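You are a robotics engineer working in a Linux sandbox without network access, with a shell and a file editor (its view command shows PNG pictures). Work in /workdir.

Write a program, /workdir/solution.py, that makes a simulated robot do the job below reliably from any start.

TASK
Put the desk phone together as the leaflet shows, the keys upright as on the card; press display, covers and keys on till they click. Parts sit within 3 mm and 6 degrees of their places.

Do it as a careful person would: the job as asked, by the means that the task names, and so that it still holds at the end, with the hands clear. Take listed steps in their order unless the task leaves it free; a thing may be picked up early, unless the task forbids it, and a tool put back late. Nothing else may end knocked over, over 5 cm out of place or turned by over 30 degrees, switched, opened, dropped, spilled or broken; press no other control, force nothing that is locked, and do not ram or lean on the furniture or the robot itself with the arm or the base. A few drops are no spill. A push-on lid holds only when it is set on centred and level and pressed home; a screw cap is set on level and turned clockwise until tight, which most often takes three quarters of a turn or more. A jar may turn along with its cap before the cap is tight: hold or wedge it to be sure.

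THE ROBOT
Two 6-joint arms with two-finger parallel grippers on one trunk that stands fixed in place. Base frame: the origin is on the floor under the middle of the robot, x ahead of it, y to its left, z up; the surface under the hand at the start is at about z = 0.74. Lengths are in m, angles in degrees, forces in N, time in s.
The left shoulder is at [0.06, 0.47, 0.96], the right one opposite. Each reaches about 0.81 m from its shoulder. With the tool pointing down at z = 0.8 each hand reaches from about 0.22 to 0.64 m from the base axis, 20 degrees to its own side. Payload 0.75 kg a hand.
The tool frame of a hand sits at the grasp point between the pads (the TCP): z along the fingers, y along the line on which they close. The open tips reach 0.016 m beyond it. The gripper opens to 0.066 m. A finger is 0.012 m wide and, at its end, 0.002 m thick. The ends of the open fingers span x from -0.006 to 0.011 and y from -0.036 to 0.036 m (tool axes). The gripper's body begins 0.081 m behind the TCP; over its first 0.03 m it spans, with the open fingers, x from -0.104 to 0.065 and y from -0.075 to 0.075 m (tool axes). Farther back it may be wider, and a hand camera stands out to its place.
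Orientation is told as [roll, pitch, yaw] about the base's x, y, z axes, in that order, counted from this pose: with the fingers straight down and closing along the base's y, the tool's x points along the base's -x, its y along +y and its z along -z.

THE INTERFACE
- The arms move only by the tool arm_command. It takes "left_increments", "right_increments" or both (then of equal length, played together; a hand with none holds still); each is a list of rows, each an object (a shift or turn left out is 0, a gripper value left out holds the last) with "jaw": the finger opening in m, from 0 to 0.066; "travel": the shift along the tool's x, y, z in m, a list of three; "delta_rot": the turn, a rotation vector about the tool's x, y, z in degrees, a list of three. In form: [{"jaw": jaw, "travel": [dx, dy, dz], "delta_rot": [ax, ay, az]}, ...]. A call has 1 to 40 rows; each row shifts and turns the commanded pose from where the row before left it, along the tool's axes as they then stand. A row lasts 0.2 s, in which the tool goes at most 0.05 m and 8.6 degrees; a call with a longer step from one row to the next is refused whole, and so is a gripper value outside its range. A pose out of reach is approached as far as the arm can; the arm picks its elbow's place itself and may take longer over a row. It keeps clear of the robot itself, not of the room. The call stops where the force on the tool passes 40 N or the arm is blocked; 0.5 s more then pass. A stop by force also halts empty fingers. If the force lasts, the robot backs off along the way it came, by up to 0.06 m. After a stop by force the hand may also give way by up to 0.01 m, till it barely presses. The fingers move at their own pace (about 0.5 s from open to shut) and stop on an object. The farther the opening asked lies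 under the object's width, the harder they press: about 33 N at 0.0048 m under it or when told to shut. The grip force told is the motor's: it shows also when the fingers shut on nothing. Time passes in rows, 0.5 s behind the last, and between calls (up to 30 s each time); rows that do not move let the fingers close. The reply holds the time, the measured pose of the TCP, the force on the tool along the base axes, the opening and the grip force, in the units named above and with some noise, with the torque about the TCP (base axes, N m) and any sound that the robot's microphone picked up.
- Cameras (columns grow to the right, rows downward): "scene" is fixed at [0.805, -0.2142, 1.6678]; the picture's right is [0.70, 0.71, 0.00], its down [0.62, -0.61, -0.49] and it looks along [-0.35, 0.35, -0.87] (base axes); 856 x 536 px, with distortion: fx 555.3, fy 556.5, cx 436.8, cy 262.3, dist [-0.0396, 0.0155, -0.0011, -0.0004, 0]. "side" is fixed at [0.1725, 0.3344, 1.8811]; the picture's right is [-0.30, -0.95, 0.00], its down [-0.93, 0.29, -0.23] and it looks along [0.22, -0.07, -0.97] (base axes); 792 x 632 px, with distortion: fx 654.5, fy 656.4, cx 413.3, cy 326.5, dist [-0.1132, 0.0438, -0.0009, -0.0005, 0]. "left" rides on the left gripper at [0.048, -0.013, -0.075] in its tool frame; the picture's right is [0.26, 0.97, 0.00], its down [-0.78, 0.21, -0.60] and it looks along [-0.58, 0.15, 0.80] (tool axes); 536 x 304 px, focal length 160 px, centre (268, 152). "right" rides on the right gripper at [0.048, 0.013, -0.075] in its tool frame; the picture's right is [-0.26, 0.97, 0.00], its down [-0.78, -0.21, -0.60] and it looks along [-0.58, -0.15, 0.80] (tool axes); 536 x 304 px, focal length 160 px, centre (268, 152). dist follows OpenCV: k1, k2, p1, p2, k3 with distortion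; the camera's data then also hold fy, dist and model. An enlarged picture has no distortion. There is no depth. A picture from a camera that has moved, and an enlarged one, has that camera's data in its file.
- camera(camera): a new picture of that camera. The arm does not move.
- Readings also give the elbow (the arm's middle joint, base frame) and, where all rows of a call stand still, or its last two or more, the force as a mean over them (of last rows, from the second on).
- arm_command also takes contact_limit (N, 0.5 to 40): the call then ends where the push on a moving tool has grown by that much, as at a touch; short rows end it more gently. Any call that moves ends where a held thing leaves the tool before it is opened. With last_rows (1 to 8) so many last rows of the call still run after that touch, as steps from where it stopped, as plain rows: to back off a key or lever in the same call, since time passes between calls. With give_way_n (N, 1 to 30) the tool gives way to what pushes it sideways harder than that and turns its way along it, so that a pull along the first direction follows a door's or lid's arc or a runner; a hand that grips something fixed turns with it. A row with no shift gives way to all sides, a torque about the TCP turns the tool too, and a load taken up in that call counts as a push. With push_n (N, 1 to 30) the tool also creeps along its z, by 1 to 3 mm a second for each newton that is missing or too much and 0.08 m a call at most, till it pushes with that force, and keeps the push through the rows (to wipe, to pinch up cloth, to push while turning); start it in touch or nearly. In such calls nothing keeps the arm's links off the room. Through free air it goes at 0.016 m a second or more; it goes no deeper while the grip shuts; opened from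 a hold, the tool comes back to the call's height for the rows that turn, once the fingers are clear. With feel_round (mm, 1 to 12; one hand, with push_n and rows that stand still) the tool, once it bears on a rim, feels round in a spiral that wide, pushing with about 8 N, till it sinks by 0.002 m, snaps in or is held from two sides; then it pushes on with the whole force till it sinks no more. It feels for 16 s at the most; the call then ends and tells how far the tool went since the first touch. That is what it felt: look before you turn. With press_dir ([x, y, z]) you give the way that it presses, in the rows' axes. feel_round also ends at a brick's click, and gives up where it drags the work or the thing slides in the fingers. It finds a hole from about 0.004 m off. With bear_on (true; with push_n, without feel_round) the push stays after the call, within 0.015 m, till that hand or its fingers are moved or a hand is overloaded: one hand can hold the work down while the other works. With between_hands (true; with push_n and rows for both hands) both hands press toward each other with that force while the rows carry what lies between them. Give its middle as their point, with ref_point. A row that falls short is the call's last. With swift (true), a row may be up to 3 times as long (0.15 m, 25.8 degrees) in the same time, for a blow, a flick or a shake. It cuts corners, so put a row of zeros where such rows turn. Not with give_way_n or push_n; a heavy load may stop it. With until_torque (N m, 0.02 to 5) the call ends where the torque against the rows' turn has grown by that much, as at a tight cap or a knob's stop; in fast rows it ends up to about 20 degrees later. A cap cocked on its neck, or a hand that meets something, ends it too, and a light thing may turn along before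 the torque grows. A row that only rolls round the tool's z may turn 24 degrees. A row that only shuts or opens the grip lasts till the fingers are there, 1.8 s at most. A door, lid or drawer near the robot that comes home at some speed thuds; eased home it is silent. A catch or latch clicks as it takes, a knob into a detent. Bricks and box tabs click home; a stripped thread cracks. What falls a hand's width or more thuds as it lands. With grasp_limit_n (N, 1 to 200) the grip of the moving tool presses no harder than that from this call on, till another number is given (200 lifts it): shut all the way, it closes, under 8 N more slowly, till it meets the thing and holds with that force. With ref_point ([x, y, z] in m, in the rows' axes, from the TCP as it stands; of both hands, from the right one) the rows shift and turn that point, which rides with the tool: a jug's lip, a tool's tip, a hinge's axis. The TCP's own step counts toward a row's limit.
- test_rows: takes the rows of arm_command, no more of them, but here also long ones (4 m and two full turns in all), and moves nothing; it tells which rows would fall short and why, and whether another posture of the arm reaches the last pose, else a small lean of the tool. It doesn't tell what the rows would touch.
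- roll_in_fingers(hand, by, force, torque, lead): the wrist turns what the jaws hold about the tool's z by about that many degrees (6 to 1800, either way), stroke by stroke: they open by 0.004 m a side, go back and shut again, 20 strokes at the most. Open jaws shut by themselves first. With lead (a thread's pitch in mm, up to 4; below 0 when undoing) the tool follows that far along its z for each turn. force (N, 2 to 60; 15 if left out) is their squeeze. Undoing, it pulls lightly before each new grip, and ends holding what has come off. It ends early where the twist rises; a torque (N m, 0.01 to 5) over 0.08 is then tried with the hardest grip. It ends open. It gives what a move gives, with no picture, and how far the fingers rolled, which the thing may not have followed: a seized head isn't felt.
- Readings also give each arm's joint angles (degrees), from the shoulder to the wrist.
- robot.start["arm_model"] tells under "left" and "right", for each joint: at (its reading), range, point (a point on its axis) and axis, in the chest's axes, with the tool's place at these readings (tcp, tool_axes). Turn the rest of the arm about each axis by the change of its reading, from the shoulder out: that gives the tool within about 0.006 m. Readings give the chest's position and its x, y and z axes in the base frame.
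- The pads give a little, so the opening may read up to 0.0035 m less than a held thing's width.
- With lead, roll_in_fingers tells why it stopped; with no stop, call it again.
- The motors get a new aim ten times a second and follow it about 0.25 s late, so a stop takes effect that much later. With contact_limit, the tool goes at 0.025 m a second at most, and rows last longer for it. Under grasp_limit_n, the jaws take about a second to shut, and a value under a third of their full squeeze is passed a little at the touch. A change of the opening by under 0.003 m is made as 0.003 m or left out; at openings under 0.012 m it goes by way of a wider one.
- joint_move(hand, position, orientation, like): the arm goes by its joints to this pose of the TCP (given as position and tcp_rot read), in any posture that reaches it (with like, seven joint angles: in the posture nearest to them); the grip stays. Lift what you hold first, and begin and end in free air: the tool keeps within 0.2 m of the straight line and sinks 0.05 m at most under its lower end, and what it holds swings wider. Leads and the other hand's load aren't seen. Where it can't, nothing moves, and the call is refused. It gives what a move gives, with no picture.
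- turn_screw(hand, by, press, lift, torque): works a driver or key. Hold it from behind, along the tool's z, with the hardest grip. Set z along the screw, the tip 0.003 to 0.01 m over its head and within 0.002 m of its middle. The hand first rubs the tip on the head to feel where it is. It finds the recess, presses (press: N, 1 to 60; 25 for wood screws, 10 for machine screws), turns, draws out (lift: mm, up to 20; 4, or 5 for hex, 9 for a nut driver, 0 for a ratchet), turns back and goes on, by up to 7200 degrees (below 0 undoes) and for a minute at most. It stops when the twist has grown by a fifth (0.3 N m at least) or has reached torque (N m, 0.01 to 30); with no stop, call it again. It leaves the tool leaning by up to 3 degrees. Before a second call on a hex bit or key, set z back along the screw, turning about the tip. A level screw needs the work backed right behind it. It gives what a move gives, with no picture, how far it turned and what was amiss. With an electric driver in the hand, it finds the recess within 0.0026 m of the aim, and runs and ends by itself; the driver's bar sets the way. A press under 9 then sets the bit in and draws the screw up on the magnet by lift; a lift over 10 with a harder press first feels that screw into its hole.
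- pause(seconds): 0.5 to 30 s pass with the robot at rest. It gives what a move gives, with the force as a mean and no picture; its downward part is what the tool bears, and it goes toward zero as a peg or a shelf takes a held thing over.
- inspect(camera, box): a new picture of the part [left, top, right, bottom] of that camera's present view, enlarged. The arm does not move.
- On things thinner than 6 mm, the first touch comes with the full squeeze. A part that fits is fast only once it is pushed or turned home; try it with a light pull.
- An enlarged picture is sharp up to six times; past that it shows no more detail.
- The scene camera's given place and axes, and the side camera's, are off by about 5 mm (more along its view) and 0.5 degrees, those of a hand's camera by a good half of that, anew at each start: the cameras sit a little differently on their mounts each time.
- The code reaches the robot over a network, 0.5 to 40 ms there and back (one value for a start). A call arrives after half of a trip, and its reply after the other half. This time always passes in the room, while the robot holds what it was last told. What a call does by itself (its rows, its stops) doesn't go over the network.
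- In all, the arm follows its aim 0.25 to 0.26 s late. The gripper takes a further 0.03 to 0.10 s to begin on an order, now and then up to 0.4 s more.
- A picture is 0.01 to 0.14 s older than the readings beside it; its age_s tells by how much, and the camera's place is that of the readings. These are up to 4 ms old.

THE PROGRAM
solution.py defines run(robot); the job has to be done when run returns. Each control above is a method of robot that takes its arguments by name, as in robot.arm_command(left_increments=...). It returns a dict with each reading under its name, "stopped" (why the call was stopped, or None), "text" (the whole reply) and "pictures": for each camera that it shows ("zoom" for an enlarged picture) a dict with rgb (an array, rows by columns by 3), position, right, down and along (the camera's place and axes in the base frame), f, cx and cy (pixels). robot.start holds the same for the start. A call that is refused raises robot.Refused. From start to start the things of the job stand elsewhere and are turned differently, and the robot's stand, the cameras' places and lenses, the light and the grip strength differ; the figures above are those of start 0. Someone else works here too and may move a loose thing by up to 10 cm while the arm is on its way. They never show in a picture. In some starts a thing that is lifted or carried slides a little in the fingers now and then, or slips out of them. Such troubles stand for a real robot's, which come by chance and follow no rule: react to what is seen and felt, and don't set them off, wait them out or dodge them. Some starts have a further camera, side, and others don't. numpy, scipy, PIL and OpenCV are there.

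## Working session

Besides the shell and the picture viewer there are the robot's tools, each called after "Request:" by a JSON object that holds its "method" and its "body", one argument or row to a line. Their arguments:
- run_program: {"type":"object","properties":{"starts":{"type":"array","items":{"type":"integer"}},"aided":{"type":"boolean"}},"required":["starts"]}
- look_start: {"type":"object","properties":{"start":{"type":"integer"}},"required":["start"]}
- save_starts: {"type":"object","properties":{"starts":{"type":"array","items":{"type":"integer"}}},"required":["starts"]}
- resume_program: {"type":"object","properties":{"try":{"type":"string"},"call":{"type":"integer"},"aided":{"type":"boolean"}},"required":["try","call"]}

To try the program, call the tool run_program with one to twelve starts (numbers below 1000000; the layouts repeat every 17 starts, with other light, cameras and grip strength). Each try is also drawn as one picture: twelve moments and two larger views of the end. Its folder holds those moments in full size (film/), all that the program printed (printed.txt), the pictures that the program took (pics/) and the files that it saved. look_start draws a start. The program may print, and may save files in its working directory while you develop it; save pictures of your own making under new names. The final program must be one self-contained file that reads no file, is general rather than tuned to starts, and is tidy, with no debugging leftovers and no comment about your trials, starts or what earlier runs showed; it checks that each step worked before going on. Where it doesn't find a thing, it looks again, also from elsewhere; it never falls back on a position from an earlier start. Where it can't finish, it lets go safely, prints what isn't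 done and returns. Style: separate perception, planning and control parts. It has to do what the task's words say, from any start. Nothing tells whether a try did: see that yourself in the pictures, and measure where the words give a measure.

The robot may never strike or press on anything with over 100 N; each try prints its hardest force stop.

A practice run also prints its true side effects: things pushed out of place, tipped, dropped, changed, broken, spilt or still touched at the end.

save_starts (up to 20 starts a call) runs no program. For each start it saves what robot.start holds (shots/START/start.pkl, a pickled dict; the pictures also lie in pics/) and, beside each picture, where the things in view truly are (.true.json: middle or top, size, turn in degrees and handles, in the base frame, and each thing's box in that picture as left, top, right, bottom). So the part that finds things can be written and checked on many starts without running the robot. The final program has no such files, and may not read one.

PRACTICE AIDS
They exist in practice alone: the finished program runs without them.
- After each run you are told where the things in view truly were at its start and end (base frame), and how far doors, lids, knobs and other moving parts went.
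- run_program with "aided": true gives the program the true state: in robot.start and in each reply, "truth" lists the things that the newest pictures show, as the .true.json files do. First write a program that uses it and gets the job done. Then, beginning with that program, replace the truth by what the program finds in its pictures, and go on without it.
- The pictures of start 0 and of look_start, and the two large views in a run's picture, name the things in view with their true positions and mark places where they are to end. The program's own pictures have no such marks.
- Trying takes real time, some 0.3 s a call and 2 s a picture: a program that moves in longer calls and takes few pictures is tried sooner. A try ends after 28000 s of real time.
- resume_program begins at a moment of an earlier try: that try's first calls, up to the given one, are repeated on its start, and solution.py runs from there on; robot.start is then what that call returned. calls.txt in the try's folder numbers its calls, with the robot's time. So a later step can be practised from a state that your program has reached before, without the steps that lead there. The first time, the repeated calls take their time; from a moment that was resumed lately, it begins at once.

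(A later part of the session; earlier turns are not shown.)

Request:
{"method": "run_program", "body": {
  "starts": [84,85,86,87,88,89,90,91,92,93,94,100]
}}

```text
start 84: the program ran to its end; ended at 1117 s after 914 calls; force stops 0; side effects: none; picture: runs/050_start84/film.png
truly, at the start (base frame, m): phone tub middle [0.503, 0.321, 0.752], turned -86.0 degrees; circuit board middle [0.376, 0.535, 0.751], turned -90.0 degrees; phone speaker middle [0.338, 0.408, 0.748], turned -141.0 degrees; hook plunger middle [0.299, 0.197, 0.757], turned 149.0 degrees; spare handset middle [0.453, -0.12, 0.758], turned -66.0 degrees; phone display middle [0.35, 0.258, 0.75], turned -86.0 degrees; cradle cover middle [0.363, 0.743, 0.749], turned -149.0 degrees; keypad cover middle [0.588, 0.571, 0.746], turned 22.0 degrees; eight keycap middle [0.375, 0.083, 0.747], turned 130.0 degrees; star keycap middle [0.578, 0.032, 0.747], turned -158.0 degrees; three keycap middle [0.424, 0.106, 0.747], turned -38.0 degrees; five keycap middle [0.591, 0.165, 0.747], turned -52.0 degrees; pound keycap middle [0.372, 0.129, 0.747], turned 129.0 degrees; one keycap middle [0.381, 0.036, 0.747], turned 5.0 degrees; seven keycap middle [0.487, 0.115, 0.747], turned -168.0 degrees; zero keycap middle [0.689, 0.168, 0.747], turned 156.0 degrees
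truly, at the end (base frame, m): phone tub middle [0.506, 0.316, 0.752], turned -87.0 degrees; circuit board middle [0.508, 0.286, 0.76], turned -87.0 degrees; phone speaker middle [0.473, 0.39, 0.754], turned -78.0 degrees; hook plunger middle [0.521, 0.392, 0.763], turned -87.0 degrees; spare handset middle [0.502, 0.392, 0.787], turned -87.0 degrees; phone display middle [0.563, 0.29, 0.761], turned 93.0 degrees; cradle cover middle [0.502, 0.392, 0.768], turned -87.0 degrees; keypad cover middle [0.508, 0.287, 0.766], turned -87.0 degrees; eight keycap middle [0.464, 0.296, 0.772], turned -86.0 degrees; star keycap middle [0.439, 0.32, 0.772], turned -87.0 degrees; three keycap middle [0.512, 0.273, 0.772], turned -87.0 degrees; five keycap middle [0.487, 0.297, 0.772], turned -87.0 degrees; pound keycap middle [0.443, 0.268, 0.772], turned -87.0 degrees; one keycap middle [0.508, 0.324, 0.772], turned -87.0 degrees; seven keycap middle [0.462, 0.322, 0.772], turned -87.0 degrees; zero keycap middle [0.441, 0.294, 0.772], turned -86.0 degrees
The phone is put together.

start 85: the program ran to its end; ended at 1274 s after 973 calls; force stops 0; side effects: none; picture: runs/050_start85/film.png
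truly, at the start (base frame, m): phone tub middle [0.445, 0.2, 0.752], turned -90.0 degrees; circuit board middle [0.324, 0.402, 0.751], turned -91.0 degrees; phone speaker middle [0.293, 0.285, 0.748], turned 159.0 degrees; hook plunger middle [0.349, -0.091, 0.757], turned 50.0 degrees; spare handset middle [0.577, -0.184, 0.758], turned 139.0 degrees; phone display middle [0.277, 0.184, 0.75], turned -83.0 degrees; cradle cover middle [0.342, 0.621, 0.749], turned 163.0 degrees; keypad cover middle [0.541, 0.493, 0.746], turned 90.0 degrees; eight keycap middle [0.252, 0.102, 0.747], turned 47.0 degrees; star keycap middle [0.598, 0.178, 0.747], turned 30.0 degrees; three keycap middle [0.578, 0.073, 0.747], turned -8.0 degrees; five keycap middle [0.46, 0.005, 0.747], turned 104.0 degrees; pound keycap middle [0.589, 0.129, 0.747], turned 29.0 degrees; one keycap middle [0.453, -0.091, 0.747], turned -1.0 degrees; seven keycap middle [0.573, 0.235, 0.747], turned -168.0 degrees; zero keycap middle [0.457, 0.05, 0.747], turned 53.0 degrees
truly, at the end (base frame, m): phone tub middle [0.467, 0.194, 0.752], turned -89.0 degrees; circuit board middle [0.468, 0.165, 0.76], turned -89.0 degrees; phone speaker middle [0.438, 0.269, 0.754], turned 104.0 degrees; hook plunger middle [0.486, 0.27, 0.763], turned 91.0 degrees; spare handset middle [0.467, 0.27, 0.787], turned -89.0 degrees; phone display middle [0.523, 0.166, 0.761], turned 91.0 degrees; cradle cover middle [0.466, 0.27, 0.768], turned -89.0 degrees; keypad cover middle [0.468, 0.165, 0.766], turned -89.0 degrees; eight keycap middle [0.425, 0.177, 0.772], turned -90.0 degrees; star keycap middle [0.401, 0.202, 0.772], turned -90.0 degrees; three keycap middle [0.471, 0.151, 0.772], turned -89.0 degrees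; five keycap middle [0.448, 0.177, 0.772], turned -90.0 degrees; pound keycap middle [0.402, 0.15, 0.772], turned -89.0 degrees; one keycap middle [0.47, 0.203, 0.772], turned -90.0 degrees; seven keycap middle [0.424, 0.203, 0.772], turned -90.0 degrees; zero keycap middle [0.402, 0.176, 0.772], turned -89.0 degrees
Setback with the cradle cover: the cradle cover has slipped out
The phone is put together.

start 86: the program ran to its end; ended at 1124 s after 894 calls; force stops 0; side effects: none; picture: runs/050_start86/film.png
truly, at the start (base frame, m): phone tub middle [0.445, 0.25, 0.752], turned -90.0 degrees; circuit board middle [0.362, 0.461, 0.751], turned -86.0 degrees; phone speaker middle [0.517, 0.081, 0.748], turned 155.0 degrees; hook plunger middle [0.574, 0.314, 0.757], turned 12.0 degrees; spare handset middle [0.483, -0.152, 0.758], turned 71.0 degrees; phone display middle [0.304, 0.144, 0.75], turned -94.0 degrees; cradle cover middle [0.372, 0.679, 0.749], turned -39.0 degrees; keypad cover middle [0.552, 0.492, 0.746], turned 3.0 degrees; eight keycap middle [0.632, 0.133, 0.747], turned 165.0 degrees; star keycap middle [0.389, 0.037, 0.747], turned -11.0 degrees; three keycap middle [0.303, 0.219, 0.747], turned 160.0 degrees; five keycap middle [0.422, 0.075, 0.747], turned 119.0 degrees; pound keycap middle [0.478, -0.046, 0.747], turned -96.0 degrees; one keycap middle [0.36, -0.012, 0.747], turned -172.0 degrees; seven keycap middle [0.258, 0.164, 0.747], turned 82.0 degrees; zero keycap middle [0.249, 0.091, 0.747], turned 74.0 degrees
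truly, at the end (base frame, m): phone tub middle [0.454, 0.248, 0.752], turned -88.0 degrees; circuit board middle [0.456, 0.219, 0.76], turned -88.0 degrees; phone speaker middle [0.424, 0.323, 0.754], turned -25.0 degrees; hook plunger middle [0.472, 0.324, 0.763], turned 92.0 degrees; spare handset middle [0.451, 0.324, 0.787], turned -88.0 degrees; phone display middle [0.511, 0.221, 0.761], turned 92.0 degrees; cradle cover middle [0.452, 0.324, 0.768], turned -88.0 degrees; keypad cover middle [0.455, 0.219, 0.766], turned -88.0 degrees; eight keycap middle [0.412, 0.229, 0.772], turned -88.0 degrees; star keycap middle [0.388, 0.254, 0.772], turned -88.0 degrees; three keycap middle [0.459, 0.205, 0.772], turned -89.0 degrees; five keycap middle [0.435, 0.23, 0.772], turned -88.0 degrees; pound keycap middle [0.39, 0.202, 0.772], turned -88.0 degrees; one keycap middle [0.457, 0.257, 0.772], turned -89.0 degrees; seven keycap middle [0.411, 0.255, 0.772], turned -88.0 degrees; zero keycap middle [0.389, 0.228, 0.772], turned -90.0 degrees
The phone is put together.

start 87: the program ran to its end; ended at 1437 s after 1100 calls; force stops 0; side effects: none; picture: runs/050_start87/film.png
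truly, at the start (base frame, m): phone tub middle [0.501, 0.171, 0.752], turned -89.0 degrees; circuit board middle [0.374, 0.394, 0.751], turned -97.0 degrees; phone speaker middle [0.362, 0.522, 0.748], turned -126.0 degrees; hook plunger middle [0.611, -0.052, 0.757], turned 150.0 degrees; spare handset middle [0.627, -0.194, 0.758], turned -38.0 degrees; phone display middle [0.354, 0.061, 0.75], turned -92.0 degrees; cradle cover middle [0.499, 0.577, 0.749], turned -83.0 degrees; keypad cover middle [0.586, 0.388, 0.746], turned 0.0 degrees; eight keycap middle [0.39, -0.212, 0.747], turned -165.0 degrees; star keycap middle [0.4, 0.034, 0.747], turned -168.0 degrees; three keycap middle [0.31, -0.067, 0.747], turned -54.0 degrees; five keycap middle [0.401, -0.004, 0.747], turned 163.0 degrees; pound keycap middle [0.361, -0.05, 0.747], turned 125.0 degrees; one keycap middle [0.535, 0.009, 0.747], turned -95.0 degrees; seven keycap middle [0.569, -0.047, 0.747], turned 47.0 degrees; zero keycap middle [0.385, -0.103, 0.747], turned -88.0 degrees
truly, at the end (base frame, m): phone tub middle [0.517, 0.16, 0.752], turned -83.0 degrees; circuit board middle [0.522, 0.131, 0.76], turned -83.0 degrees; phone speaker middle [0.48, 0.232, 0.754], turned -27.0 degrees; hook plunger middle [0.528, 0.237, 0.763], turned -83.0 degrees; spare handset middle [0.507, 0.235, 0.787], turned -83.0 degrees; phone display middle [0.576, 0.138, 0.761], turned -82.0 degrees; cradle cover middle [0.508, 0.235, 0.768], turned -83.0 degrees; keypad cover middle [0.521, 0.131, 0.766], turned -83.0 degrees; eight keycap middle [0.477, 0.138, 0.772], turned -82.0 degrees; star keycap middle [0.451, 0.16, 0.772], turned -83.0 degrees; three keycap middle [0.526, 0.118, 0.772], turned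 -83.0 degrees; five keycap middle [0.5, 0.141, 0.772], turned -83.0 degrees; pound keycap middle [0.457, 0.109, 0.772], turned -82.0 degrees; one keycap middle [0.519, 0.169, 0.772], turned -83.0 degrees; seven keycap middle [0.474, 0.163, 0.772], turned -82.0 degrees; zero keycap middle [0.454, 0.135, 0.772], turned -83.0 degrees
Setback with the keypad cover: the keypad cover can't be fitted as it is held
The phone is put together.

start 88: the program ran to its end; ended at 1324 s after 1030 calls; force stops 0; side effects: none; picture: runs/050_start88/film.png
truly, at the start (base frame, m): phone tub middle [0.471, 0.194, 0.752], turned -89.0 degrees; circuit board middle [0.391, 0.419, 0.751], turned 79.0 degrees; phone speaker middle [0.34, 0.224, 0.748], turned -2.0 degrees; hook plunger middle [0.3, -0.115, 0.757], turned -77.0 degrees; spare handset middle [0.533, -0.206, 0.758], turned -34.0 degrees; phone display middle [0.334, -0.058, 0.75], turned -4.0 degrees; cradle cover middle [0.404, 0.63, 0.749], turned -72.0 degrees; keypad cover middle [0.622, 0.435, 0.746], turned 7.0 degrees; eight keycap middle [0.552, 0.022, 0.747], turned -13.0 degrees; star keycap middle [0.293, 0.265, 0.747], turned -168.0 degrees; three keycap middle [0.621, 0.139, 0.747], turned -26.0 degrees; five keycap middle [0.484, -0.074, 0.747], turned 146.0 degrees; pound keycap middle [0.587, -0.043, 0.747], turned 156.0 degrees; one keycap middle [0.62, 0.308, 0.747], turned 67.0 degrees; seven keycap middle [0.426, 0.051, 0.747], turned 129.0 degrees; zero keycap middle [0.34, 0.047, 0.747], turned -117.0 degrees
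truly, at the end (base frame, m): phone tub middle [0.487, 0.198, 0.752], turned -88.0 degrees; circuit board middle [0.487, 0.169, 0.76], turned -88.0 degrees; phone speaker middle [0.455, 0.272, 0.754], turned 91.0 degrees; hook plunger middle [0.503, 0.274, 0.763], turned -87.0 degrees; spare handset middle [0.483, 0.273, 0.787], turned -88.0 degrees; phone display middle [0.542, 0.171, 0.761], turned -88.0 degrees; cradle cover middle [0.483, 0.273, 0.768], turned -88.0 degrees; keypad cover middle [0.488, 0.168, 0.766], turned -88.0 degrees; eight keycap middle [0.443, 0.179, 0.772], turned -87.0 degrees; star keycap middle [0.419, 0.204, 0.772], turned -88.0 degrees; three keycap middle [0.49, 0.155, 0.772], turned -89.0 degrees; five keycap middle [0.466, 0.18, 0.772], turned -88.0 degrees; pound keycap middle [0.421, 0.152, 0.772], turned -88.0 degrees; one keycap middle [0.488, 0.207, 0.772], turned -88.0 degrees; seven keycap middle [0.442, 0.205, 0.772], turned -88.0 degrees; zero keycap middle [0.42, 0.178, 0.772], turned -87.0 degrees
The phone is put together.

start 89: the program ran to its end; ended at 1301 s after 984 calls; force stops 0; side effects: none; picture: runs/050_start89/film.png
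truly, at the start (base frame, m): phone tub middle [0.436, 0.286, 0.752], turned 2.0 degrees; circuit board middle [0.337, 0.49, 0.751], turned -97.0 degrees; phone speaker middle [0.283, 0.33, 0.748], turned 14.0 degrees; hook plunger middle [0.264, 0.248, 0.757], turned 64.0 degrees; spare handset middle [0.571, 0.003, 0.758], turned -4.0 degrees; phone display middle [0.271, 0.148, 0.75], turned -96.0 degrees; cradle cover middle [0.339, 0.711, 0.749], turned 173.0 degrees; keypad cover middle [0.562, 0.583, 0.746], turned 0.0 degrees; eight keycap middle [0.51, -0.03, 0.747], turned 26.0 degrees; star keycap middle [0.511, 0.435, 0.747], turned -4.0 degrees; three keycap middle [0.44, 0.049, 0.747], turned -78.0 degrees; five keycap middle [0.305, -0.015, 0.747], turned -144.0 degrees; pound keycap middle [0.493, 0.12, 0.747], turned -21.0 degrees; one keycap middle [0.592, 0.154, 0.747], turned -132.0 degrees; seven keycap middle [0.438, -0.004, 0.747], turned 178.0 degrees; zero keycap middle [0.617, 0.297, 0.747], turned 47.0 degrees
truly, at the end (base frame, m): phone tub middle [0.427, 0.289, 0.752], turned 3.0 degrees; circuit board middle [0.457, 0.29, 0.76], turned 3.0 degrees; phone speaker middle [0.353, 0.258, 0.754], turned 48.0 degrees; hook plunger middle [0.351, 0.306, 0.763], turned 3.0 degrees; spare handset middle [0.352, 0.286, 0.787], turned 3.0 degrees; phone display middle [0.454, 0.345, 0.761], turned -178.0 degrees; cradle cover middle [0.351, 0.286, 0.768], turned 2.0 degrees; keypad cover middle [0.457, 0.291, 0.766], turned 3.0 degrees; eight keycap middle [0.447, 0.246, 0.772], turned 3.0 degrees; star keycap middle [0.422, 0.222, 0.772], turned 2.0 degrees; three keycap middle [0.471, 0.293, 0.772], turned 2.0 degrees; five keycap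 middle [0.446, 0.269, 0.772], turned 3.0 degrees; pound keycap middle [0.474, 0.224, 0.772], turned 2.0 degrees; one keycap middle [0.419, 0.291, 0.772], turned 2.0 degrees; seven keycap middle [0.421, 0.245, 0.772], turned 2.0 degrees; zero keycap middle [0.448, 0.223, 0.772], turned 3.0 degrees
Setback with the keypad cover: the keypad cover has slipped out
Setback with the keypad cover: the keypad cover can't be fitted as it is held
The phone is put together.

start 90: the program ran to its end; ended at 1202 s after 959 calls; force stops 0; side effects: none; picture: runs/050_start90/film.png
truly, at the start (base frame, m): phone tub middle [0.428, 0.218, 0.752], turned -87.0 degrees; circuit board middle [0.356, 0.427, 0.751], turned -90.0 degrees; phone speaker middle [0.351, 0.046, 0.748], turned -75.0 degrees; hook plunger middle [0.272, 0.29, 0.757], turned 169.0 degrees; spare handset middle [0.447, -0.251, 0.758], turned -166.0 degrees; phone display middle [0.291, 0.119, 0.75], turned -89.0 degrees; cradle cover middle [0.415, 0.662, 0.749], turned 160.0 degrees; keypad cover middle [0.574, 0.563, 0.746], turned -178.0 degrees; eight keycap middle [0.292, 0.044, 0.747], turned -75.0 degrees; star keycap middle [0.291, 0.234, 0.747], turned -159.0 degrees; three keycap middle [0.645, 0.099, 0.747], turned 172.0 degrees; five keycap middle [0.492, 0.369, 0.747], turned -158.0 degrees; pound keycap middle [0.241, 0.235, 0.747], turned -80.0 degrees; one keycap middle [0.586, 0.166, 0.747], turned 120.0 degrees; seven keycap middle [0.257, -0.118, 0.747], turned 138.0 degrees; zero keycap middle [0.551, 0.062, 0.747], turned 169.0 degrees
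truly, at the end (base frame, m): phone tub middle [0.43, 0.218, 0.752], turned -87.0 degrees; circuit board middle [0.432, 0.19, 0.76], turned -87.0 degrees; phone speaker middle [0.399, 0.292, 0.754], turned 108.0 degrees; hook plunger middle [0.446, 0.295, 0.763], turned 93.0 degrees; spare handset middle [0.427, 0.293, 0.787], turned -87.0 degrees; phone display middle [0.487, 0.192, 0.761], turned 93.0 degrees; cradle cover middle [0.427, 0.294, 0.768], turned -87.0 degrees; keypad cover middle [0.432, 0.189, 0.766], turned -87.0 degrees; eight keycap middle [0.388, 0.2, 0.772], turned -87.0 degrees; star keycap middle [0.364, 0.224, 0.772], turned -88.0 degrees; three keycap middle [0.435, 0.176, 0.772], turned -87.0 degrees; five keycap middle [0.411, 0.201, 0.772], turned -87.0 degrees; pound keycap middle [0.366, 0.172, 0.772], turned -87.0 degrees; one keycap middle [0.433, 0.228, 0.772], turned -88.0 degrees; seven keycap middle [0.387, 0.226, 0.772], turned -87.0 degrees; zero keycap middle [0.365, 0.198, 0.772], turned -87.0 degrees
The phone is put together.

start 91: the program ran to its end; ended at 1321 s after 1021 calls; force stops 0; side effects: none; picture: runs/050_start91/film.png
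truly, at the start (base frame, m): phone tub middle [0.465, 0.248, 0.752], turned 0.0 degrees; circuit board middle [0.327, 0.475, 0.751], turned -92.0 degrees; phone speaker middle [0.314, 0.351, 0.748], turned -48.0 degrees; hook plunger middle [0.328, 0.19, 0.757], turned -147.0 degrees; spare handset middle [0.297, -0.173, 0.758], turned 18.0 degrees; phone display middle [0.423, -0.093, 0.75], turned 180.0 degrees; cradle cover middle [0.367, 0.685, 0.749], turned 179.0 degrees; keypad cover middle [0.57, 0.51, 0.746], turned 4.0 degrees; eight keycap middle [0.502, -0.004, 0.747], turned 13.0 degrees; star keycap middle [0.313, 0.125, 0.747], turned 72.0 degrees; three keycap middle [0.381, -0.215, 0.747], turned 130.0 degrees; five keycap middle [0.628, 0.259, 0.747], turned 98.0 degrees; pound keycap middle [0.288, -0.057, 0.747], turned 176.0 degrees; one keycap middle [0.627, -0.017, 0.747], turned -81.0 degrees; seven keycap middle [0.601, -0.141, 0.747], turned 139.0 degrees; zero keycap middle [0.555, -0.114, 0.747], turned -145.0 degrees
truly, at the end (base frame, m): phone tub middle [0.471, 0.253, 0.752], turned -3.0 degrees; circuit board middle [0.499, 0.252, 0.76], turned -3.0 degrees; phone speaker middle [0.393, 0.228, 0.754], turned 9.0 degrees; hook plunger middle [0.396, 0.276, 0.763], turned 178.0 degrees; spare handset middle [0.394, 0.257, 0.787], turned -3.0 degrees; phone display middle [0.501, 0.307, 0.761], turned 178.0 degrees; cradle cover middle [0.395, 0.256, 0.768], turned -3.0 degrees; keypad cover middle [0.5, 0.251, 0.766], turned -2.0 degrees; eight keycap middle [0.485, 0.209, 0.772], turned -3.0 degrees; star keycap middle [0.458, 0.187, 0.772], turned -3.0 degrees; three keycap middle [0.513, 0.253, 0.772], turned -3.0 degrees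; five keycap middle [0.486, 0.232, 0.772], turned -2.0 degrees; pound keycap middle [0.51, 0.185, 0.772], turned -3.0 degrees; one keycap middle [0.461, 0.256, 0.772], turned -3.0 degrees; seven keycap middle [0.459, 0.21, 0.772], turned -3.0 degrees; zero keycap middle [0.484, 0.186, 0.772], turned -3.0 degrees
The phone is put together.

start 92: the program ran to its end; ended at 1580 s after 1156 calls; force stops 0; side effects: none; picture: runs/050_start92/film.png
truly, at the start (base frame, m): phone tub middle [0.494, 0.063, 0.752], turned -89.0 degrees; circuit board middle [0.415, 0.282, 0.751], turned -90.0 degrees; phone speaker middle [0.415, -0.089, 0.748], turned 164.0 degrees; hook plunger middle [0.357, -0.046, 0.757], turned 13.0 degrees; spare handset middle [0.48, -0.267, 0.758], turned 103.0 degrees; phone display middle [0.303, -0.085, 0.75], turned -98.0 degrees; cradle cover middle [0.367, 0.52, 0.749], turned 166.0 degrees; keypad cover middle [0.641, 0.417, 0.746], turned 169.0 degrees; eight keycap middle [0.565, -0.156, 0.747], turned 167.0 degrees; star keycap middle [0.307, -0.31, 0.747], turned -16.0 degrees; three keycap middle [0.558, -0.354, 0.747], turned 101.0 degrees; five keycap middle [0.679, 0.114, 0.747], turned 149.0 degrees; pound keycap middle [0.351, 0.004, 0.747], turned -111.0 degrees; one keycap middle [0.366, 0.056, 0.747], turned -97.0 degrees; seven keycap middle [0.314, 0.165, 0.747], turned 154.0 degrees; zero keycap middle [0.669, -0.222, 0.747], turned -109.0 degrees
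truly, at the end (base frame, m): phone tub middle [0.524, 0.09, 0.752], turned -81.0 degrees; circuit board middle [0.529, 0.062, 0.76], turned -81.0 degrees; phone speaker middle [0.484, 0.161, 0.754], turned 29.0 degrees; hook plunger middle [0.532, 0.169, 0.763], turned 99.0 degrees; spare handset middle [0.513, 0.165, 0.787], turned -81.0 degrees; phone display middle [0.583, 0.071, 0.761], turned -80.0 degrees; cradle cover middle [0.512, 0.165, 0.768], turned -81.0 degrees; keypad cover middle [0.529, 0.061, 0.766], turned -81.0 degrees; eight keycap middle [0.484, 0.067, 0.772], turned -82.0 degrees; star keycap middle [0.457, 0.089, 0.772], turned -81.0 degrees; three keycap middle [0.533, 0.049, 0.772], turned -82.0 degrees; five keycap middle [0.506, 0.071, 0.772], turned -82.0 degrees; pound keycap middle [0.465, 0.037, 0.772], turned -80.0 degrees; one keycap middle [0.525, 0.1, 0.772], turned -81.0 degrees; seven keycap middle [0.479, 0.092, 0.772], turned -82.0 degrees; zero keycap middle [0.461, 0.063, 0.772], turned -80.0 degrees
Setback with the speaker: the speaker can't be fitted as it is held
Setback with the key 6: the key 6 can't be fitted as it is held
The phone is put together.

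start 93: the program ran to its end; ended at 1378 s after 1050 calls; force stops 0; side effects: none; picture: runs/050_start93/film.png
truly, at the start (base frame, m): phone tub middle [0.502, 0.171, 0.752], turned -90.0 degrees; circuit board middle [0.393, 0.404, 0.751], turned -89.0 degrees; phone speaker middle [0.316, 0.284, 0.748], turned 6.0 degrees; hook plunger middle [0.682, 0.08, 0.757], turned 43.0 degrees; spare handset middle [0.434, -0.233, 0.758], turned -90.0 degrees; phone display middle [0.343, 0.097, 0.75], turned -96.0 degrees; cradle cover middle [0.434, 0.618, 0.749], turned 103.0 degrees; keypad cover middle [0.617, 0.414, 0.746], turned -171.0 degrees; eight keycap middle [0.307, 0.224, 0.747], turned -167.0 degrees; star keycap middle [0.289, 0.003, 0.747], turned 113.0 degrees; three keycap middle [0.668, 0.151, 0.747], turned 176.0 degrees; five keycap middle [0.559, -0.079, 0.747], turned -38.0 degrees; pound keycap middle [0.354, -0.091, 0.747], turned -65.0 degrees; one keycap middle [0.638, 0.06, 0.747], turned 36.0 degrees; seven keycap middle [0.395, -0.019, 0.747], turned -116.0 degrees; zero keycap middle [0.375, 0.218, 0.747], turned 90.0 degrees
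truly, at the end (base frame, m): phone tub middle [0.532, 0.172, 0.752], turned -87.0 degrees; circuit board middle [0.533, 0.143, 0.76], turned -87.0 degrees; phone speaker middle [0.499, 0.246, 0.754], turned 128.0 degrees; hook plunger middle [0.547, 0.249, 0.763], turned -87.0 degrees; spare handset middle [0.527, 0.248, 0.787], turned -87.0 degrees; phone display middle [0.588, 0.147, 0.761], turned 94.0 degrees; cradle cover middle [0.527, 0.248, 0.768], turned -86.0 degrees; keypad cover middle [0.534, 0.143, 0.766], turned -87.0 degrees; eight keycap middle [0.489, 0.153, 0.772], turned -87.0 degrees; star keycap middle [0.464, 0.177, 0.772], turned -87.0 degrees; three keycap middle [0.536, 0.13, 0.772], turned -87.0 degrees; five keycap middle [0.512, 0.154, 0.772], turned -87.0 degrees; pound keycap middle [0.467, 0.125, 0.772], turned -87.0 degrees; one keycap middle [0.533, 0.182, 0.772], turned -87.0 degrees; seven keycap middle [0.487, 0.179, 0.772], turned -87.0 degrees; zero keycap middle [0.466, 0.151, 0.772], turned -87.0 degrees
Setback with the handset: the handset has slipped out
The phone is put together.

start 94: the program ran to its end; ended at 1363 s after 1022 calls; force stops 0; side effects: none; picture: runs/050_start94/film.png
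truly, at the start (base frame, m): phone tub middle [0.45, 0.207, 0.752], turned -90.0 degrees; circuit board middle [0.325, 0.409, 0.751], turned -87.0 degrees; phone speaker middle [0.262, 0.201, 0.748], turned 136.0 degrees; hook plunger middle [0.304, 0.281, 0.757], turned -152.0 degrees; spare handset middle [0.606, 0.047, 0.758], turned 168.0 degrees; phone display middle [0.314, -0.19, 0.75], turned -14.0 degrees; cradle cover middle [0.291, 0.595, 0.749], turned 26.0 degrees; keypad cover middle [0.547, 0.587, 0.746], turned 157.0 degrees; eight keycap middle [0.36, -0.056, 0.747], turned -93.0 degrees; star keycap middle [0.457, -0.087, 0.747], turned -106.0 degrees; three keycap middle [0.376, 0.031, 0.747], turned 159.0 degrees; five keycap middle [0.612, 0.243, 0.747], turned -94.0 degrees; pound keycap middle [0.255, 0.026, 0.747], turned -98.0 degrees; one keycap middle [0.507, -0.104, 0.747], turned 101.0 degrees; seven keycap middle [0.366, -0.123, 0.747], turned 15.0 degrees; zero keycap middle [0.444, 0.018, 0.747], turned 138.0 degrees
truly, at the end (base frame, m): phone tub middle [0.459, 0.206, 0.752], turned -89.0 degrees; circuit board middle [0.46, 0.177, 0.76], turned -89.0 degrees; phone speaker middle [0.43, 0.281, 0.754], turned 47.0 degrees; hook plunger middle [0.478, 0.282, 0.763], turned -89.0 degrees; spare handset middle [0.458, 0.282, 0.787], turned -89.0 degrees; phone display middle [0.515, 0.178, 0.761], turned -89.0 degrees; cradle cover middle [0.458, 0.282, 0.768], turned -89.0 degrees; keypad cover middle [0.46, 0.177, 0.766], turned -89.0 degrees; eight keycap middle [0.416, 0.189, 0.772], turned -89.0 degrees; star keycap middle [0.393, 0.215, 0.772], turned -90.0 degrees; three keycap middle [0.463, 0.164, 0.772], turned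 -89.0 degrees; five keycap middle [0.439, 0.189, 0.772], turned -89.0 degrees; pound keycap middle [0.394, 0.163, 0.772], turned -89.0 degrees; one keycap middle [0.462, 0.215, 0.772], turned -90.0 degrees; seven keycap middle [0.416, 0.215, 0.772], turned -90.0 degrees; zero keycap middle [0.393, 0.189, 0.772], turned -90.0 degrees
Setback with the key 1: the key 1 is not where it was
The phone is put together.

start 100: the program ran to its end; ended at 1563 s after 1191 calls; force stops 0; side effects: none; picture: runs/050_start100/film.png
truly, at the start (base frame, m): phone tub middle [0.587, 0.164, 0.752], turned -168.0 degrees; circuit board middle [0.412, 0.391, 0.751], turned -88.0 degrees; phone speaker middle [0.412, -0.018, 0.748], turned -41.0 degrees; hook plunger middle [0.424, -0.154, 0.757], turned 111.0 degrees; spare handset middle [0.453, -0.297, 0.758], turned 139.0 degrees; phone display middle [0.322, 0.104, 0.75], turned -116.0 degrees; cradle cover middle [0.417, 0.595, 0.749], turned -80.0 degrees; keypad cover middle [0.596, 0.406, 0.746], turned -2.0 degrees; eight keycap middle [0.475, -0.174, 0.747], turned 105.0 degrees; star keycap middle [0.527, -0.082, 0.747], turned -44.0 degrees; three keycap middle [0.357, -0.119, 0.747], turned -66.0 degrees; five keycap middle [0.515, -0.163, 0.747], turned 85.0 degrees; pound keycap middle [0.553, -0.03, 0.747], turned -40.0 degrees; one keycap middle [0.402, 0.051, 0.747], turned -38.0 degrees; seven keycap middle [0.485, -0.057, 0.747], turned 152.0 degrees; zero keycap middle [0.464, -0.119, 0.747], turned 85.0 degrees
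truly, at the end (base frame, m): phone tub middle [0.563, 0.181, 0.752], turned -158.0 degrees; circuit board middle [0.537, 0.17, 0.76], turned -158.0 degrees; phone speaker middle [0.623, 0.235, 0.754], turned 11.0 degrees; hook plunger middle [0.641, 0.191, 0.763], turned 21.0 degrees; spare handset middle [0.634, 0.209, 0.787], turned -158.0 degrees; phone display middle [0.557, 0.119, 0.761], turned 22.0 degrees; cradle cover middle [0.634, 0.209, 0.768], turned -158.0 degrees; keypad cover middle [0.536, 0.171, 0.766], turned -158.0 degrees; eight keycap middle [0.532, 0.215, 0.772], turned -159.0 degrees; star keycap middle [0.548, 0.246, 0.772], turned -159.0 degrees; three keycap middle [0.525, 0.163, 0.772], turned -158.0 degrees; five keycap middle [0.54, 0.194, 0.772], turned -159.0 degrees; pound keycap middle [0.499, 0.227, 0.772], turned -158.0 degrees; one keycap middle [0.573, 0.182, 0.772], turned -158.0 degrees; seven keycap middle [0.556, 0.225, 0.772], turned -158.0 degrees; zero keycap middle [0.523, 0.237, 0.772], turned -158.0 degrees
Setback with the plunger: the plunger is not in its seat
Setback with the key 5: the key 5 is not where it was
The phone is put together.
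```

```bash
cd /workdir; ls; cmp solution.py dev/built.py && echo same; wc -l solution.py; ls runs | tail -15; ls runs/050_start92
```

```text
dev
pics
runs
shots
solution.py
src
start0
view
same
2593 solution.py
049_start81
049_start82
049_start83
050_start100
050_start84
050_start85
050_start86
050_start87
050_start88
050_start89
050_start90
050_start91
050_start92
050_start93
050_start94
calls.txt
film
film.png
pics
printed.txt
solution.py
```

View /workdir/runs/050_start92/film.png

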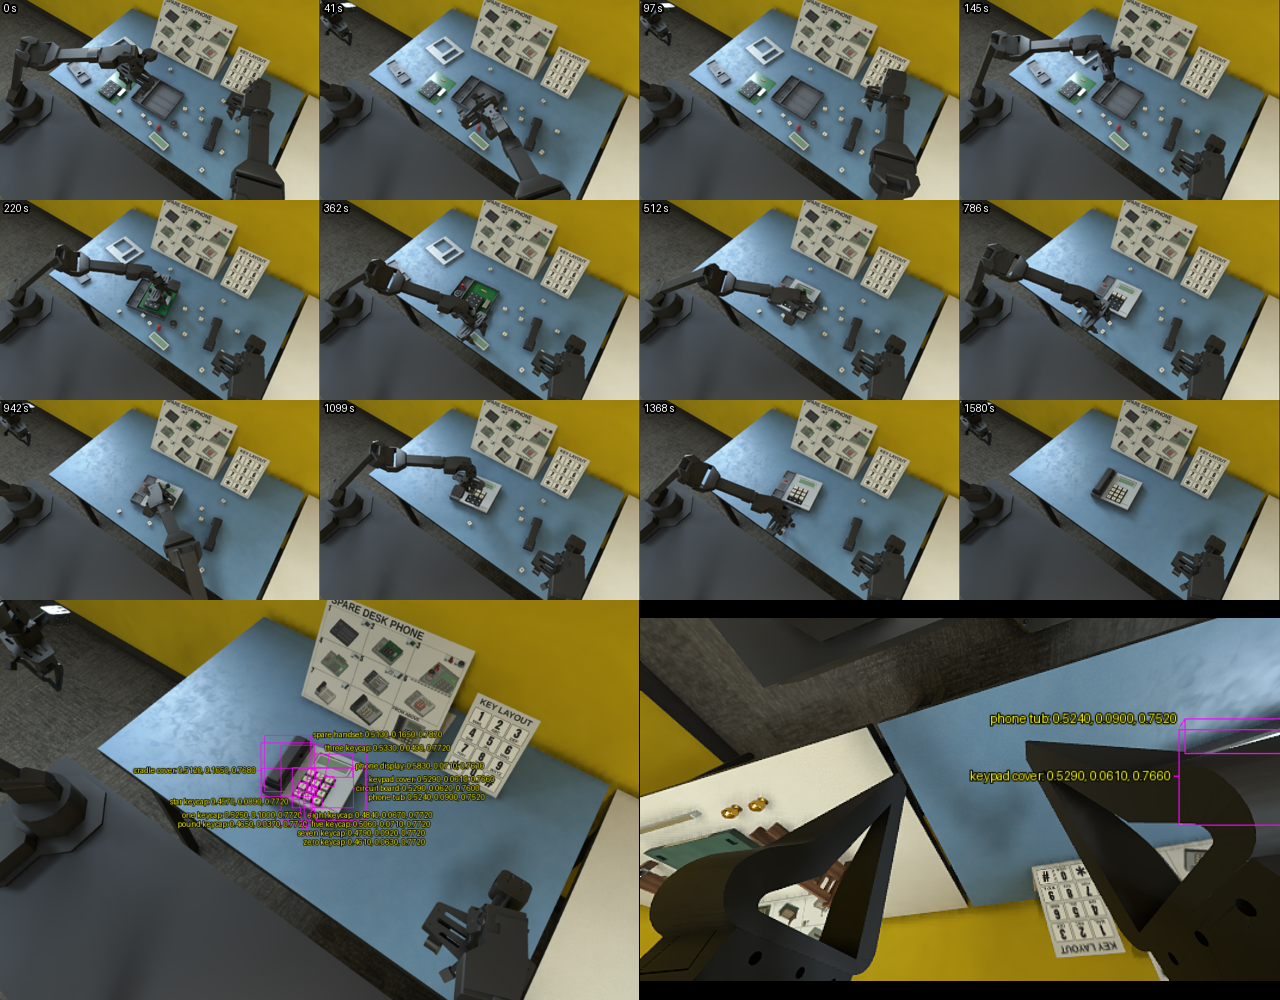

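```bash
cd /workdir; for s in 84 85 86 87 88 89 90 91 92 93 94 100; do echo "== $s"; cat runs/050_start$s/printed.txt; done; ls runs/050_start92/film; ls runs/050_start92/pics | tail -8
```

```text
== 84
The phone is put together.
== 85
Setback with the cradle cover: the cradle cover has slipped out
The phone is put together.
== 86
The phone is put together.
== 87
Setback with the keypad cover: the keypad cover can't be fitted as it is held
The phone is put together.
== 88
The phone is put together.
== 89
Setback with the keypad cover: the keypad cover has slipped out
Setback with the keypad cover: the keypad cover can't be fitted as it is held
The phone is put together.
== 90
The phone is put together.
== 91
The phone is put together.
== 92
Setback with the speaker: the speaker can't be fitted as it is held
Setback with the key 6: the key 6 can't be fitted as it is held
The phone is put together.
== 93
Setback with the handset: the handset has slipped out
The phone is put together.
== 94
Setback with the key 1: the key 1 is not where it was
The phone is put together.
== 100
Setback with the plunger: the plunger is not in its seat
Setback with the key 5: the key 5 is not where it was
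The phone is put together.
00_0s.png
01_41s.png
02_97s.png
03_145s.png
04_220s.png
05_362s.png
06_512s.png
07_786s.png
08_942s.png
09_1099s.png
10_1368s.png
11_1580s.png
978_zoom.json
978_zoom.png
980_zoom.json
980_zoom.png
991_zoom.json
991_zoom.png
995_zoom.json
995_zoom.png
```

```bash
cd /workdir; for s in 84 85 86 87 88 89 90 91 92 93 94 100; do echo "== $s"; tail -12 runs/050_start$s/calls.txt | cut -c1-150; ls -v runs/050_start$s/pics | grep png | tail -4 | tr '\n' ' '; echo; done 2>&1 | head -60; ls src; grep -n "^def \|^class " src/k_run.py
```

```text
== 84
903 1104.9 s arm_command
904 1105.8 s arm_command
905 1106.8 s arm_command
906 1106.8 s inspect
907 1107.9 s arm_command
908 1108.9 s arm_command
909 1109.8 s arm_command
910 1111.2 s arm_command
911 1111.9 s joint_move
912 1113.3 s arm_command
913 1113.3 s inspect
914 1117.1 s arm_command
951_zoom.png 953_zoom.png 964_zoom.png 971_zoom.png 
== 85
962 1260.8 s arm_command
963 1261.9 s arm_command
964 1262.8 s arm_command
965 1262.9 s inspect
966 1264.0 s arm_command
967 1265.0 s arm_command
968 1265.9 s arm_command
969 1267.2 s arm_command
970 1268.0 s joint_move
971 1269.3 s arm_command
972 1269.3 s inspect
973 1274.2 s arm_command
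1009_zoom.png 1012_zoom.png 1023_zoom.png 1030_zoom.png 
== 86
883 1111.2 s arm_command
884 1112.1 s arm_command
885 1113.1 s arm_command
886 1113.1 s inspect
887 1114.3 s arm_command
888 1115.2 s arm_command
889 1116.2 s arm_command
890 1117.5 s arm_command
891 1118.3 s joint_move
892 1119.6 s arm_command
893 1119.7 s inspect
894 1123.9 s arm_command
935_zoom.png 937_zoom.png 945_zoom.png 952_zoom.png 
== 87
1089 1422.6 s arm_command
1090 1423.5 s arm_command
1091 1423.5 s inspect
1092 1423.7 s inspect
1093 1425.4 s arm_command
1094 1426.3 s arm_command
1095 1427.2 s arm_command
1096 1428.5 s arm_command
1097 1429.3 s joint_move
1098 1430.6 s arm_command
1099 1430.6 s inspect
1100 1437.4 s arm_command
1150_zoom.png 1153_zoom.png 1154_zoom.png 1161_zoom.png 
== 88
1019 1310.0 s arm_command
1020 1311.0 s arm_command
1021 1311.9 s arm_command
a_geometry.py
b_shapes.py
c_parts.py
d_fit.py
e_hand.py
f_detect.py
g_control.py
h_plan.py
i_crew.py
j_work.py
k_run.py
3:class Job:
104:def run(robot):
```

```bash
cd /workdir; cat src/k_run.py
```

```text
class Job:
    """Goes through the leaflet's steps, and looks the table over whenever one goes wrong."""

    TRIES = 8  # for each part
    MISHAPS = (Trouble, ValueError, ArithmeticError)  # a useless picture can also upset the arithmetic

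    def __init__(self, robot):
        self.crew = Crew(robot)
        self.scene, self.planner = self.crew.scene, self.crew.planner
        self.surveyor, self.fitter = Surveyor(self.crew), Fitter(self.crew)

    def prepare(self):
        self.crew.start()
        self.surveyor.calibrate()
        self.surveyor.find(self.scene.things.values())
        checkpoint("survey", self.crew)  #D

    def look_for(self, thing):
        if thing.fell:
            self.surveyor.recover(thing)
        self.surveyor.find([thing])
        if thing.lost and thing.frame is not None and not thing.fitted:
            self.surveyor.recover(thing)
        if thing.lost:
            raise Trouble(f"the {thing.name} is not to be found")

    def make_ready(self):
        """Sees to it that the hands are empty, that nothing is loose, and that the tub is within easy reach."""
        self.look_for(self.scene.tub)
        if self.crew.load:
            self.fitter.put_away()
        self.fitter.press_loose_parts()
        shift = self.planner.tub_shift()
        if shift:
            self.fitter.slide_tub(shift)
            self.look_for(self.scene.tub)

    def install(self, thing):
        """Takes a part to its seat, by way of other spots if it has to be gripped anew."""
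        covered = [self.scene.things[name] for name in thing.kind.shuts_in]
        for _ in range(7):
            self.look_for(thing)
            hides_them = covered and not thing.kind.shape.lies_flat(thing.frame)
            for part in () if hides_them else covered:
                self.fitter.check_again(part)
            plan = self.planner.plan(thing)
            if plan.side is None:
                thing.fall(thing.frame)
                raise Trouble(f"there is no way to take the {thing.name}")
            note("PLAN", thing.name, plan.side, "home" if plan.home else plan.end[:2, 3], "cost %.1f" % plan.cost, describe(plan))  #D
            load = self.fitter.pick(thing, plan)
            if load and not plan.home:
                self.fitter.set_down(plan.end)
            elif load and hides_them:
                self.fitter.put_away()
            elif load:
                self.fitter.insert(thing, inverse(self.scene.base(thing).frame) @ plan.end)
            if thing.fitted:
                return
        raise Trouble(f"the {thing.name} did not get to its place")

    def missing(self):
        return [self.scene.things[name] for name in ORDER if not self.scene.things[name].fitted]

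    def assemble(self):
        """Fits all parts in order; only a key that gives trouble waits for the other keys."""
        setbacks = collections.Counter()
        while missing := self.missing():
            keys = list(itertools.takewhile(lambda part: part.kind.name == "key", missing))
            thing = min(keys, key=lambda key: setbacks[key] // 2, default=missing[0])
            if setbacks[thing] >= self.TRIES:
                raise Trouble(f"the {thing.name} could not be fitted")
            try:
                self.make_ready()
                self.install(thing)
                checkpoint(thing.name, self.crew)  #D
            except self.MISHAPS as trouble:
                note("TROUBLE", trouble, "" if isinstance(trouble, Trouble) else "BUG " + __import__("traceback").format_exc())  #D
                checkpoint("trouble%d" % setbacks.total(), self.crew)  #D
                print(f"Setback with the {thing.name}: {trouble}")
                setbacks[thing] += 1

    def finish(self):
        """Leaves the hands empty and clear of the table, and tells what is done."""
        for _ in range(3):
            with contextlib.suppress(*self.MISHAPS):
                if self.crew.load:
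                    self.fitter.put_away()
                self.fitter.press_loose_parts()
            with contextlib.suppress(*self.MISHAPS):
                if not self.crew.load:
                    self.crew.park()
        missing, loose = self.missing(), self.fitter.count_loose()
        if missing:
            print("Not fitted:", ", ".join(thing.name for thing in missing))
        if loose:
            print("Parts that have popped loose and are not pressed home again:", loose)
        if not missing and not loose:
            print("The phone is put together.")


def run(robot):
    robot = Rec(robot)  #D
    job = Job(robot)
    try:
        job.prepare()
        job.assemble()
    except Job.MISHAPS as trouble:
        print("Giving up:", trouble)
    job.finish()
    summary(job)  #D
```

```bash
cd /workdir; cat > /tmp/mont.py <<'E'
import glob,cv2,numpy as np,re,os,json
rows=[]
for s in [84,85,86]:
    fs=sorted(glob.glob(f'runs/050_start{s}/pics/*.png'),key=lambda f:int(os.path.basename(f).split('_')[0]))[-12:]
    ims=[]
    for f in fs:
        im=cv2.imread(f); im=cv2.resize(im,(260,180),interpolation=cv2.INTER_AREA)
        cv2.putText(im,f'{s}:'+os.path.basename(f)[:-4],(2,12),0,0.4,(0,255,255),1); ims.append(im)
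    rows+= [np.hstack(ims[:6]),np.hstack(ims[6:])]
cv2.imwrite('view/last_pics.png',np.vstack(rows))
E
python3 /tmp/mont.py
```

```text
(no output)
```

View /workdir/view/last_pics.png

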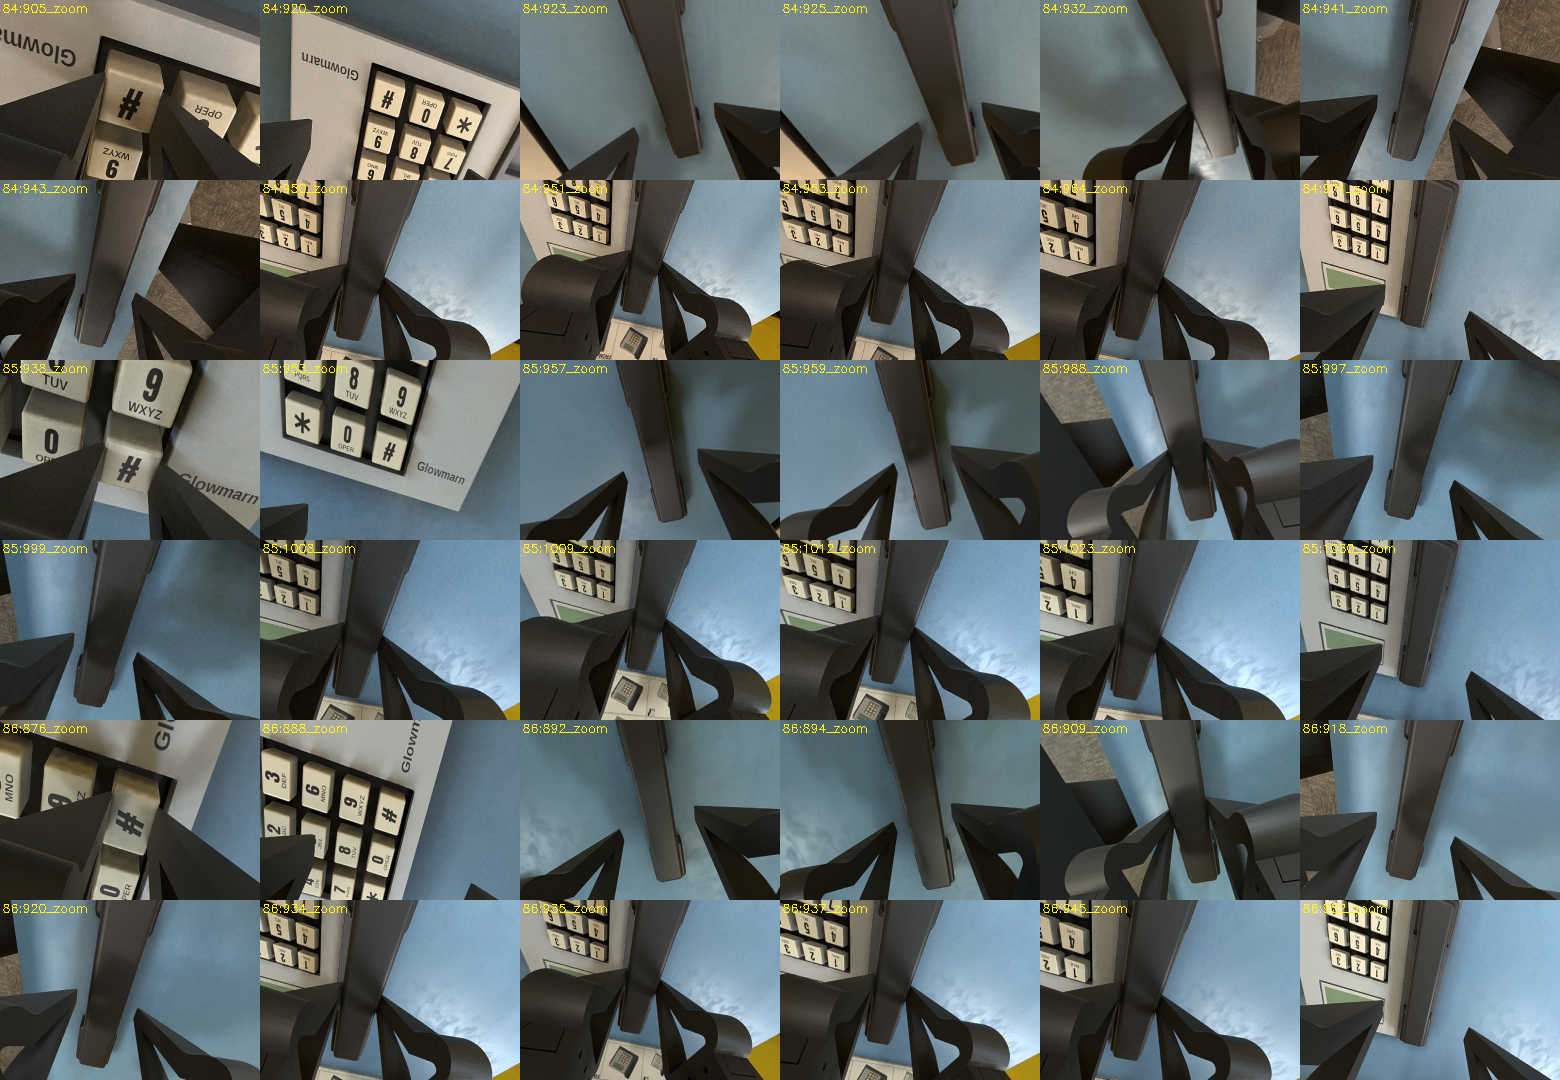

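```bash
cd /workdir; cat > /tmp/mont.py <<'E'
import glob,cv2,numpy as np,re,os,json
ims=[]
for s in [84,85,86,87,88,89,90,91,92,93,94,100]:
    f=sorted(glob.glob(f'runs/050_start{s}/pics/*.png'),key=lambda f:int(os.path.basename(f).split('_')[0]))[-1]
    im=cv2.imread(f); h,w=im.shape[:2]
    im=im[:int(h*.62),:int(w*.55)][::-1,::-1]
    im=cv2.resize(im,(390,330),interpolation=cv2.INTER_AREA)
    cv2.putText(im,f'{s}',(2,18),0,0.7,(0,255,255),2); ims.append(im)
cv2.imwrite('view/last_pics.png',np.vstack([np.hstack(ims[i:i+4]) for i in (0,4,8)]))
E
python3 /tmp/mont.py
```

```text
(no output)
```

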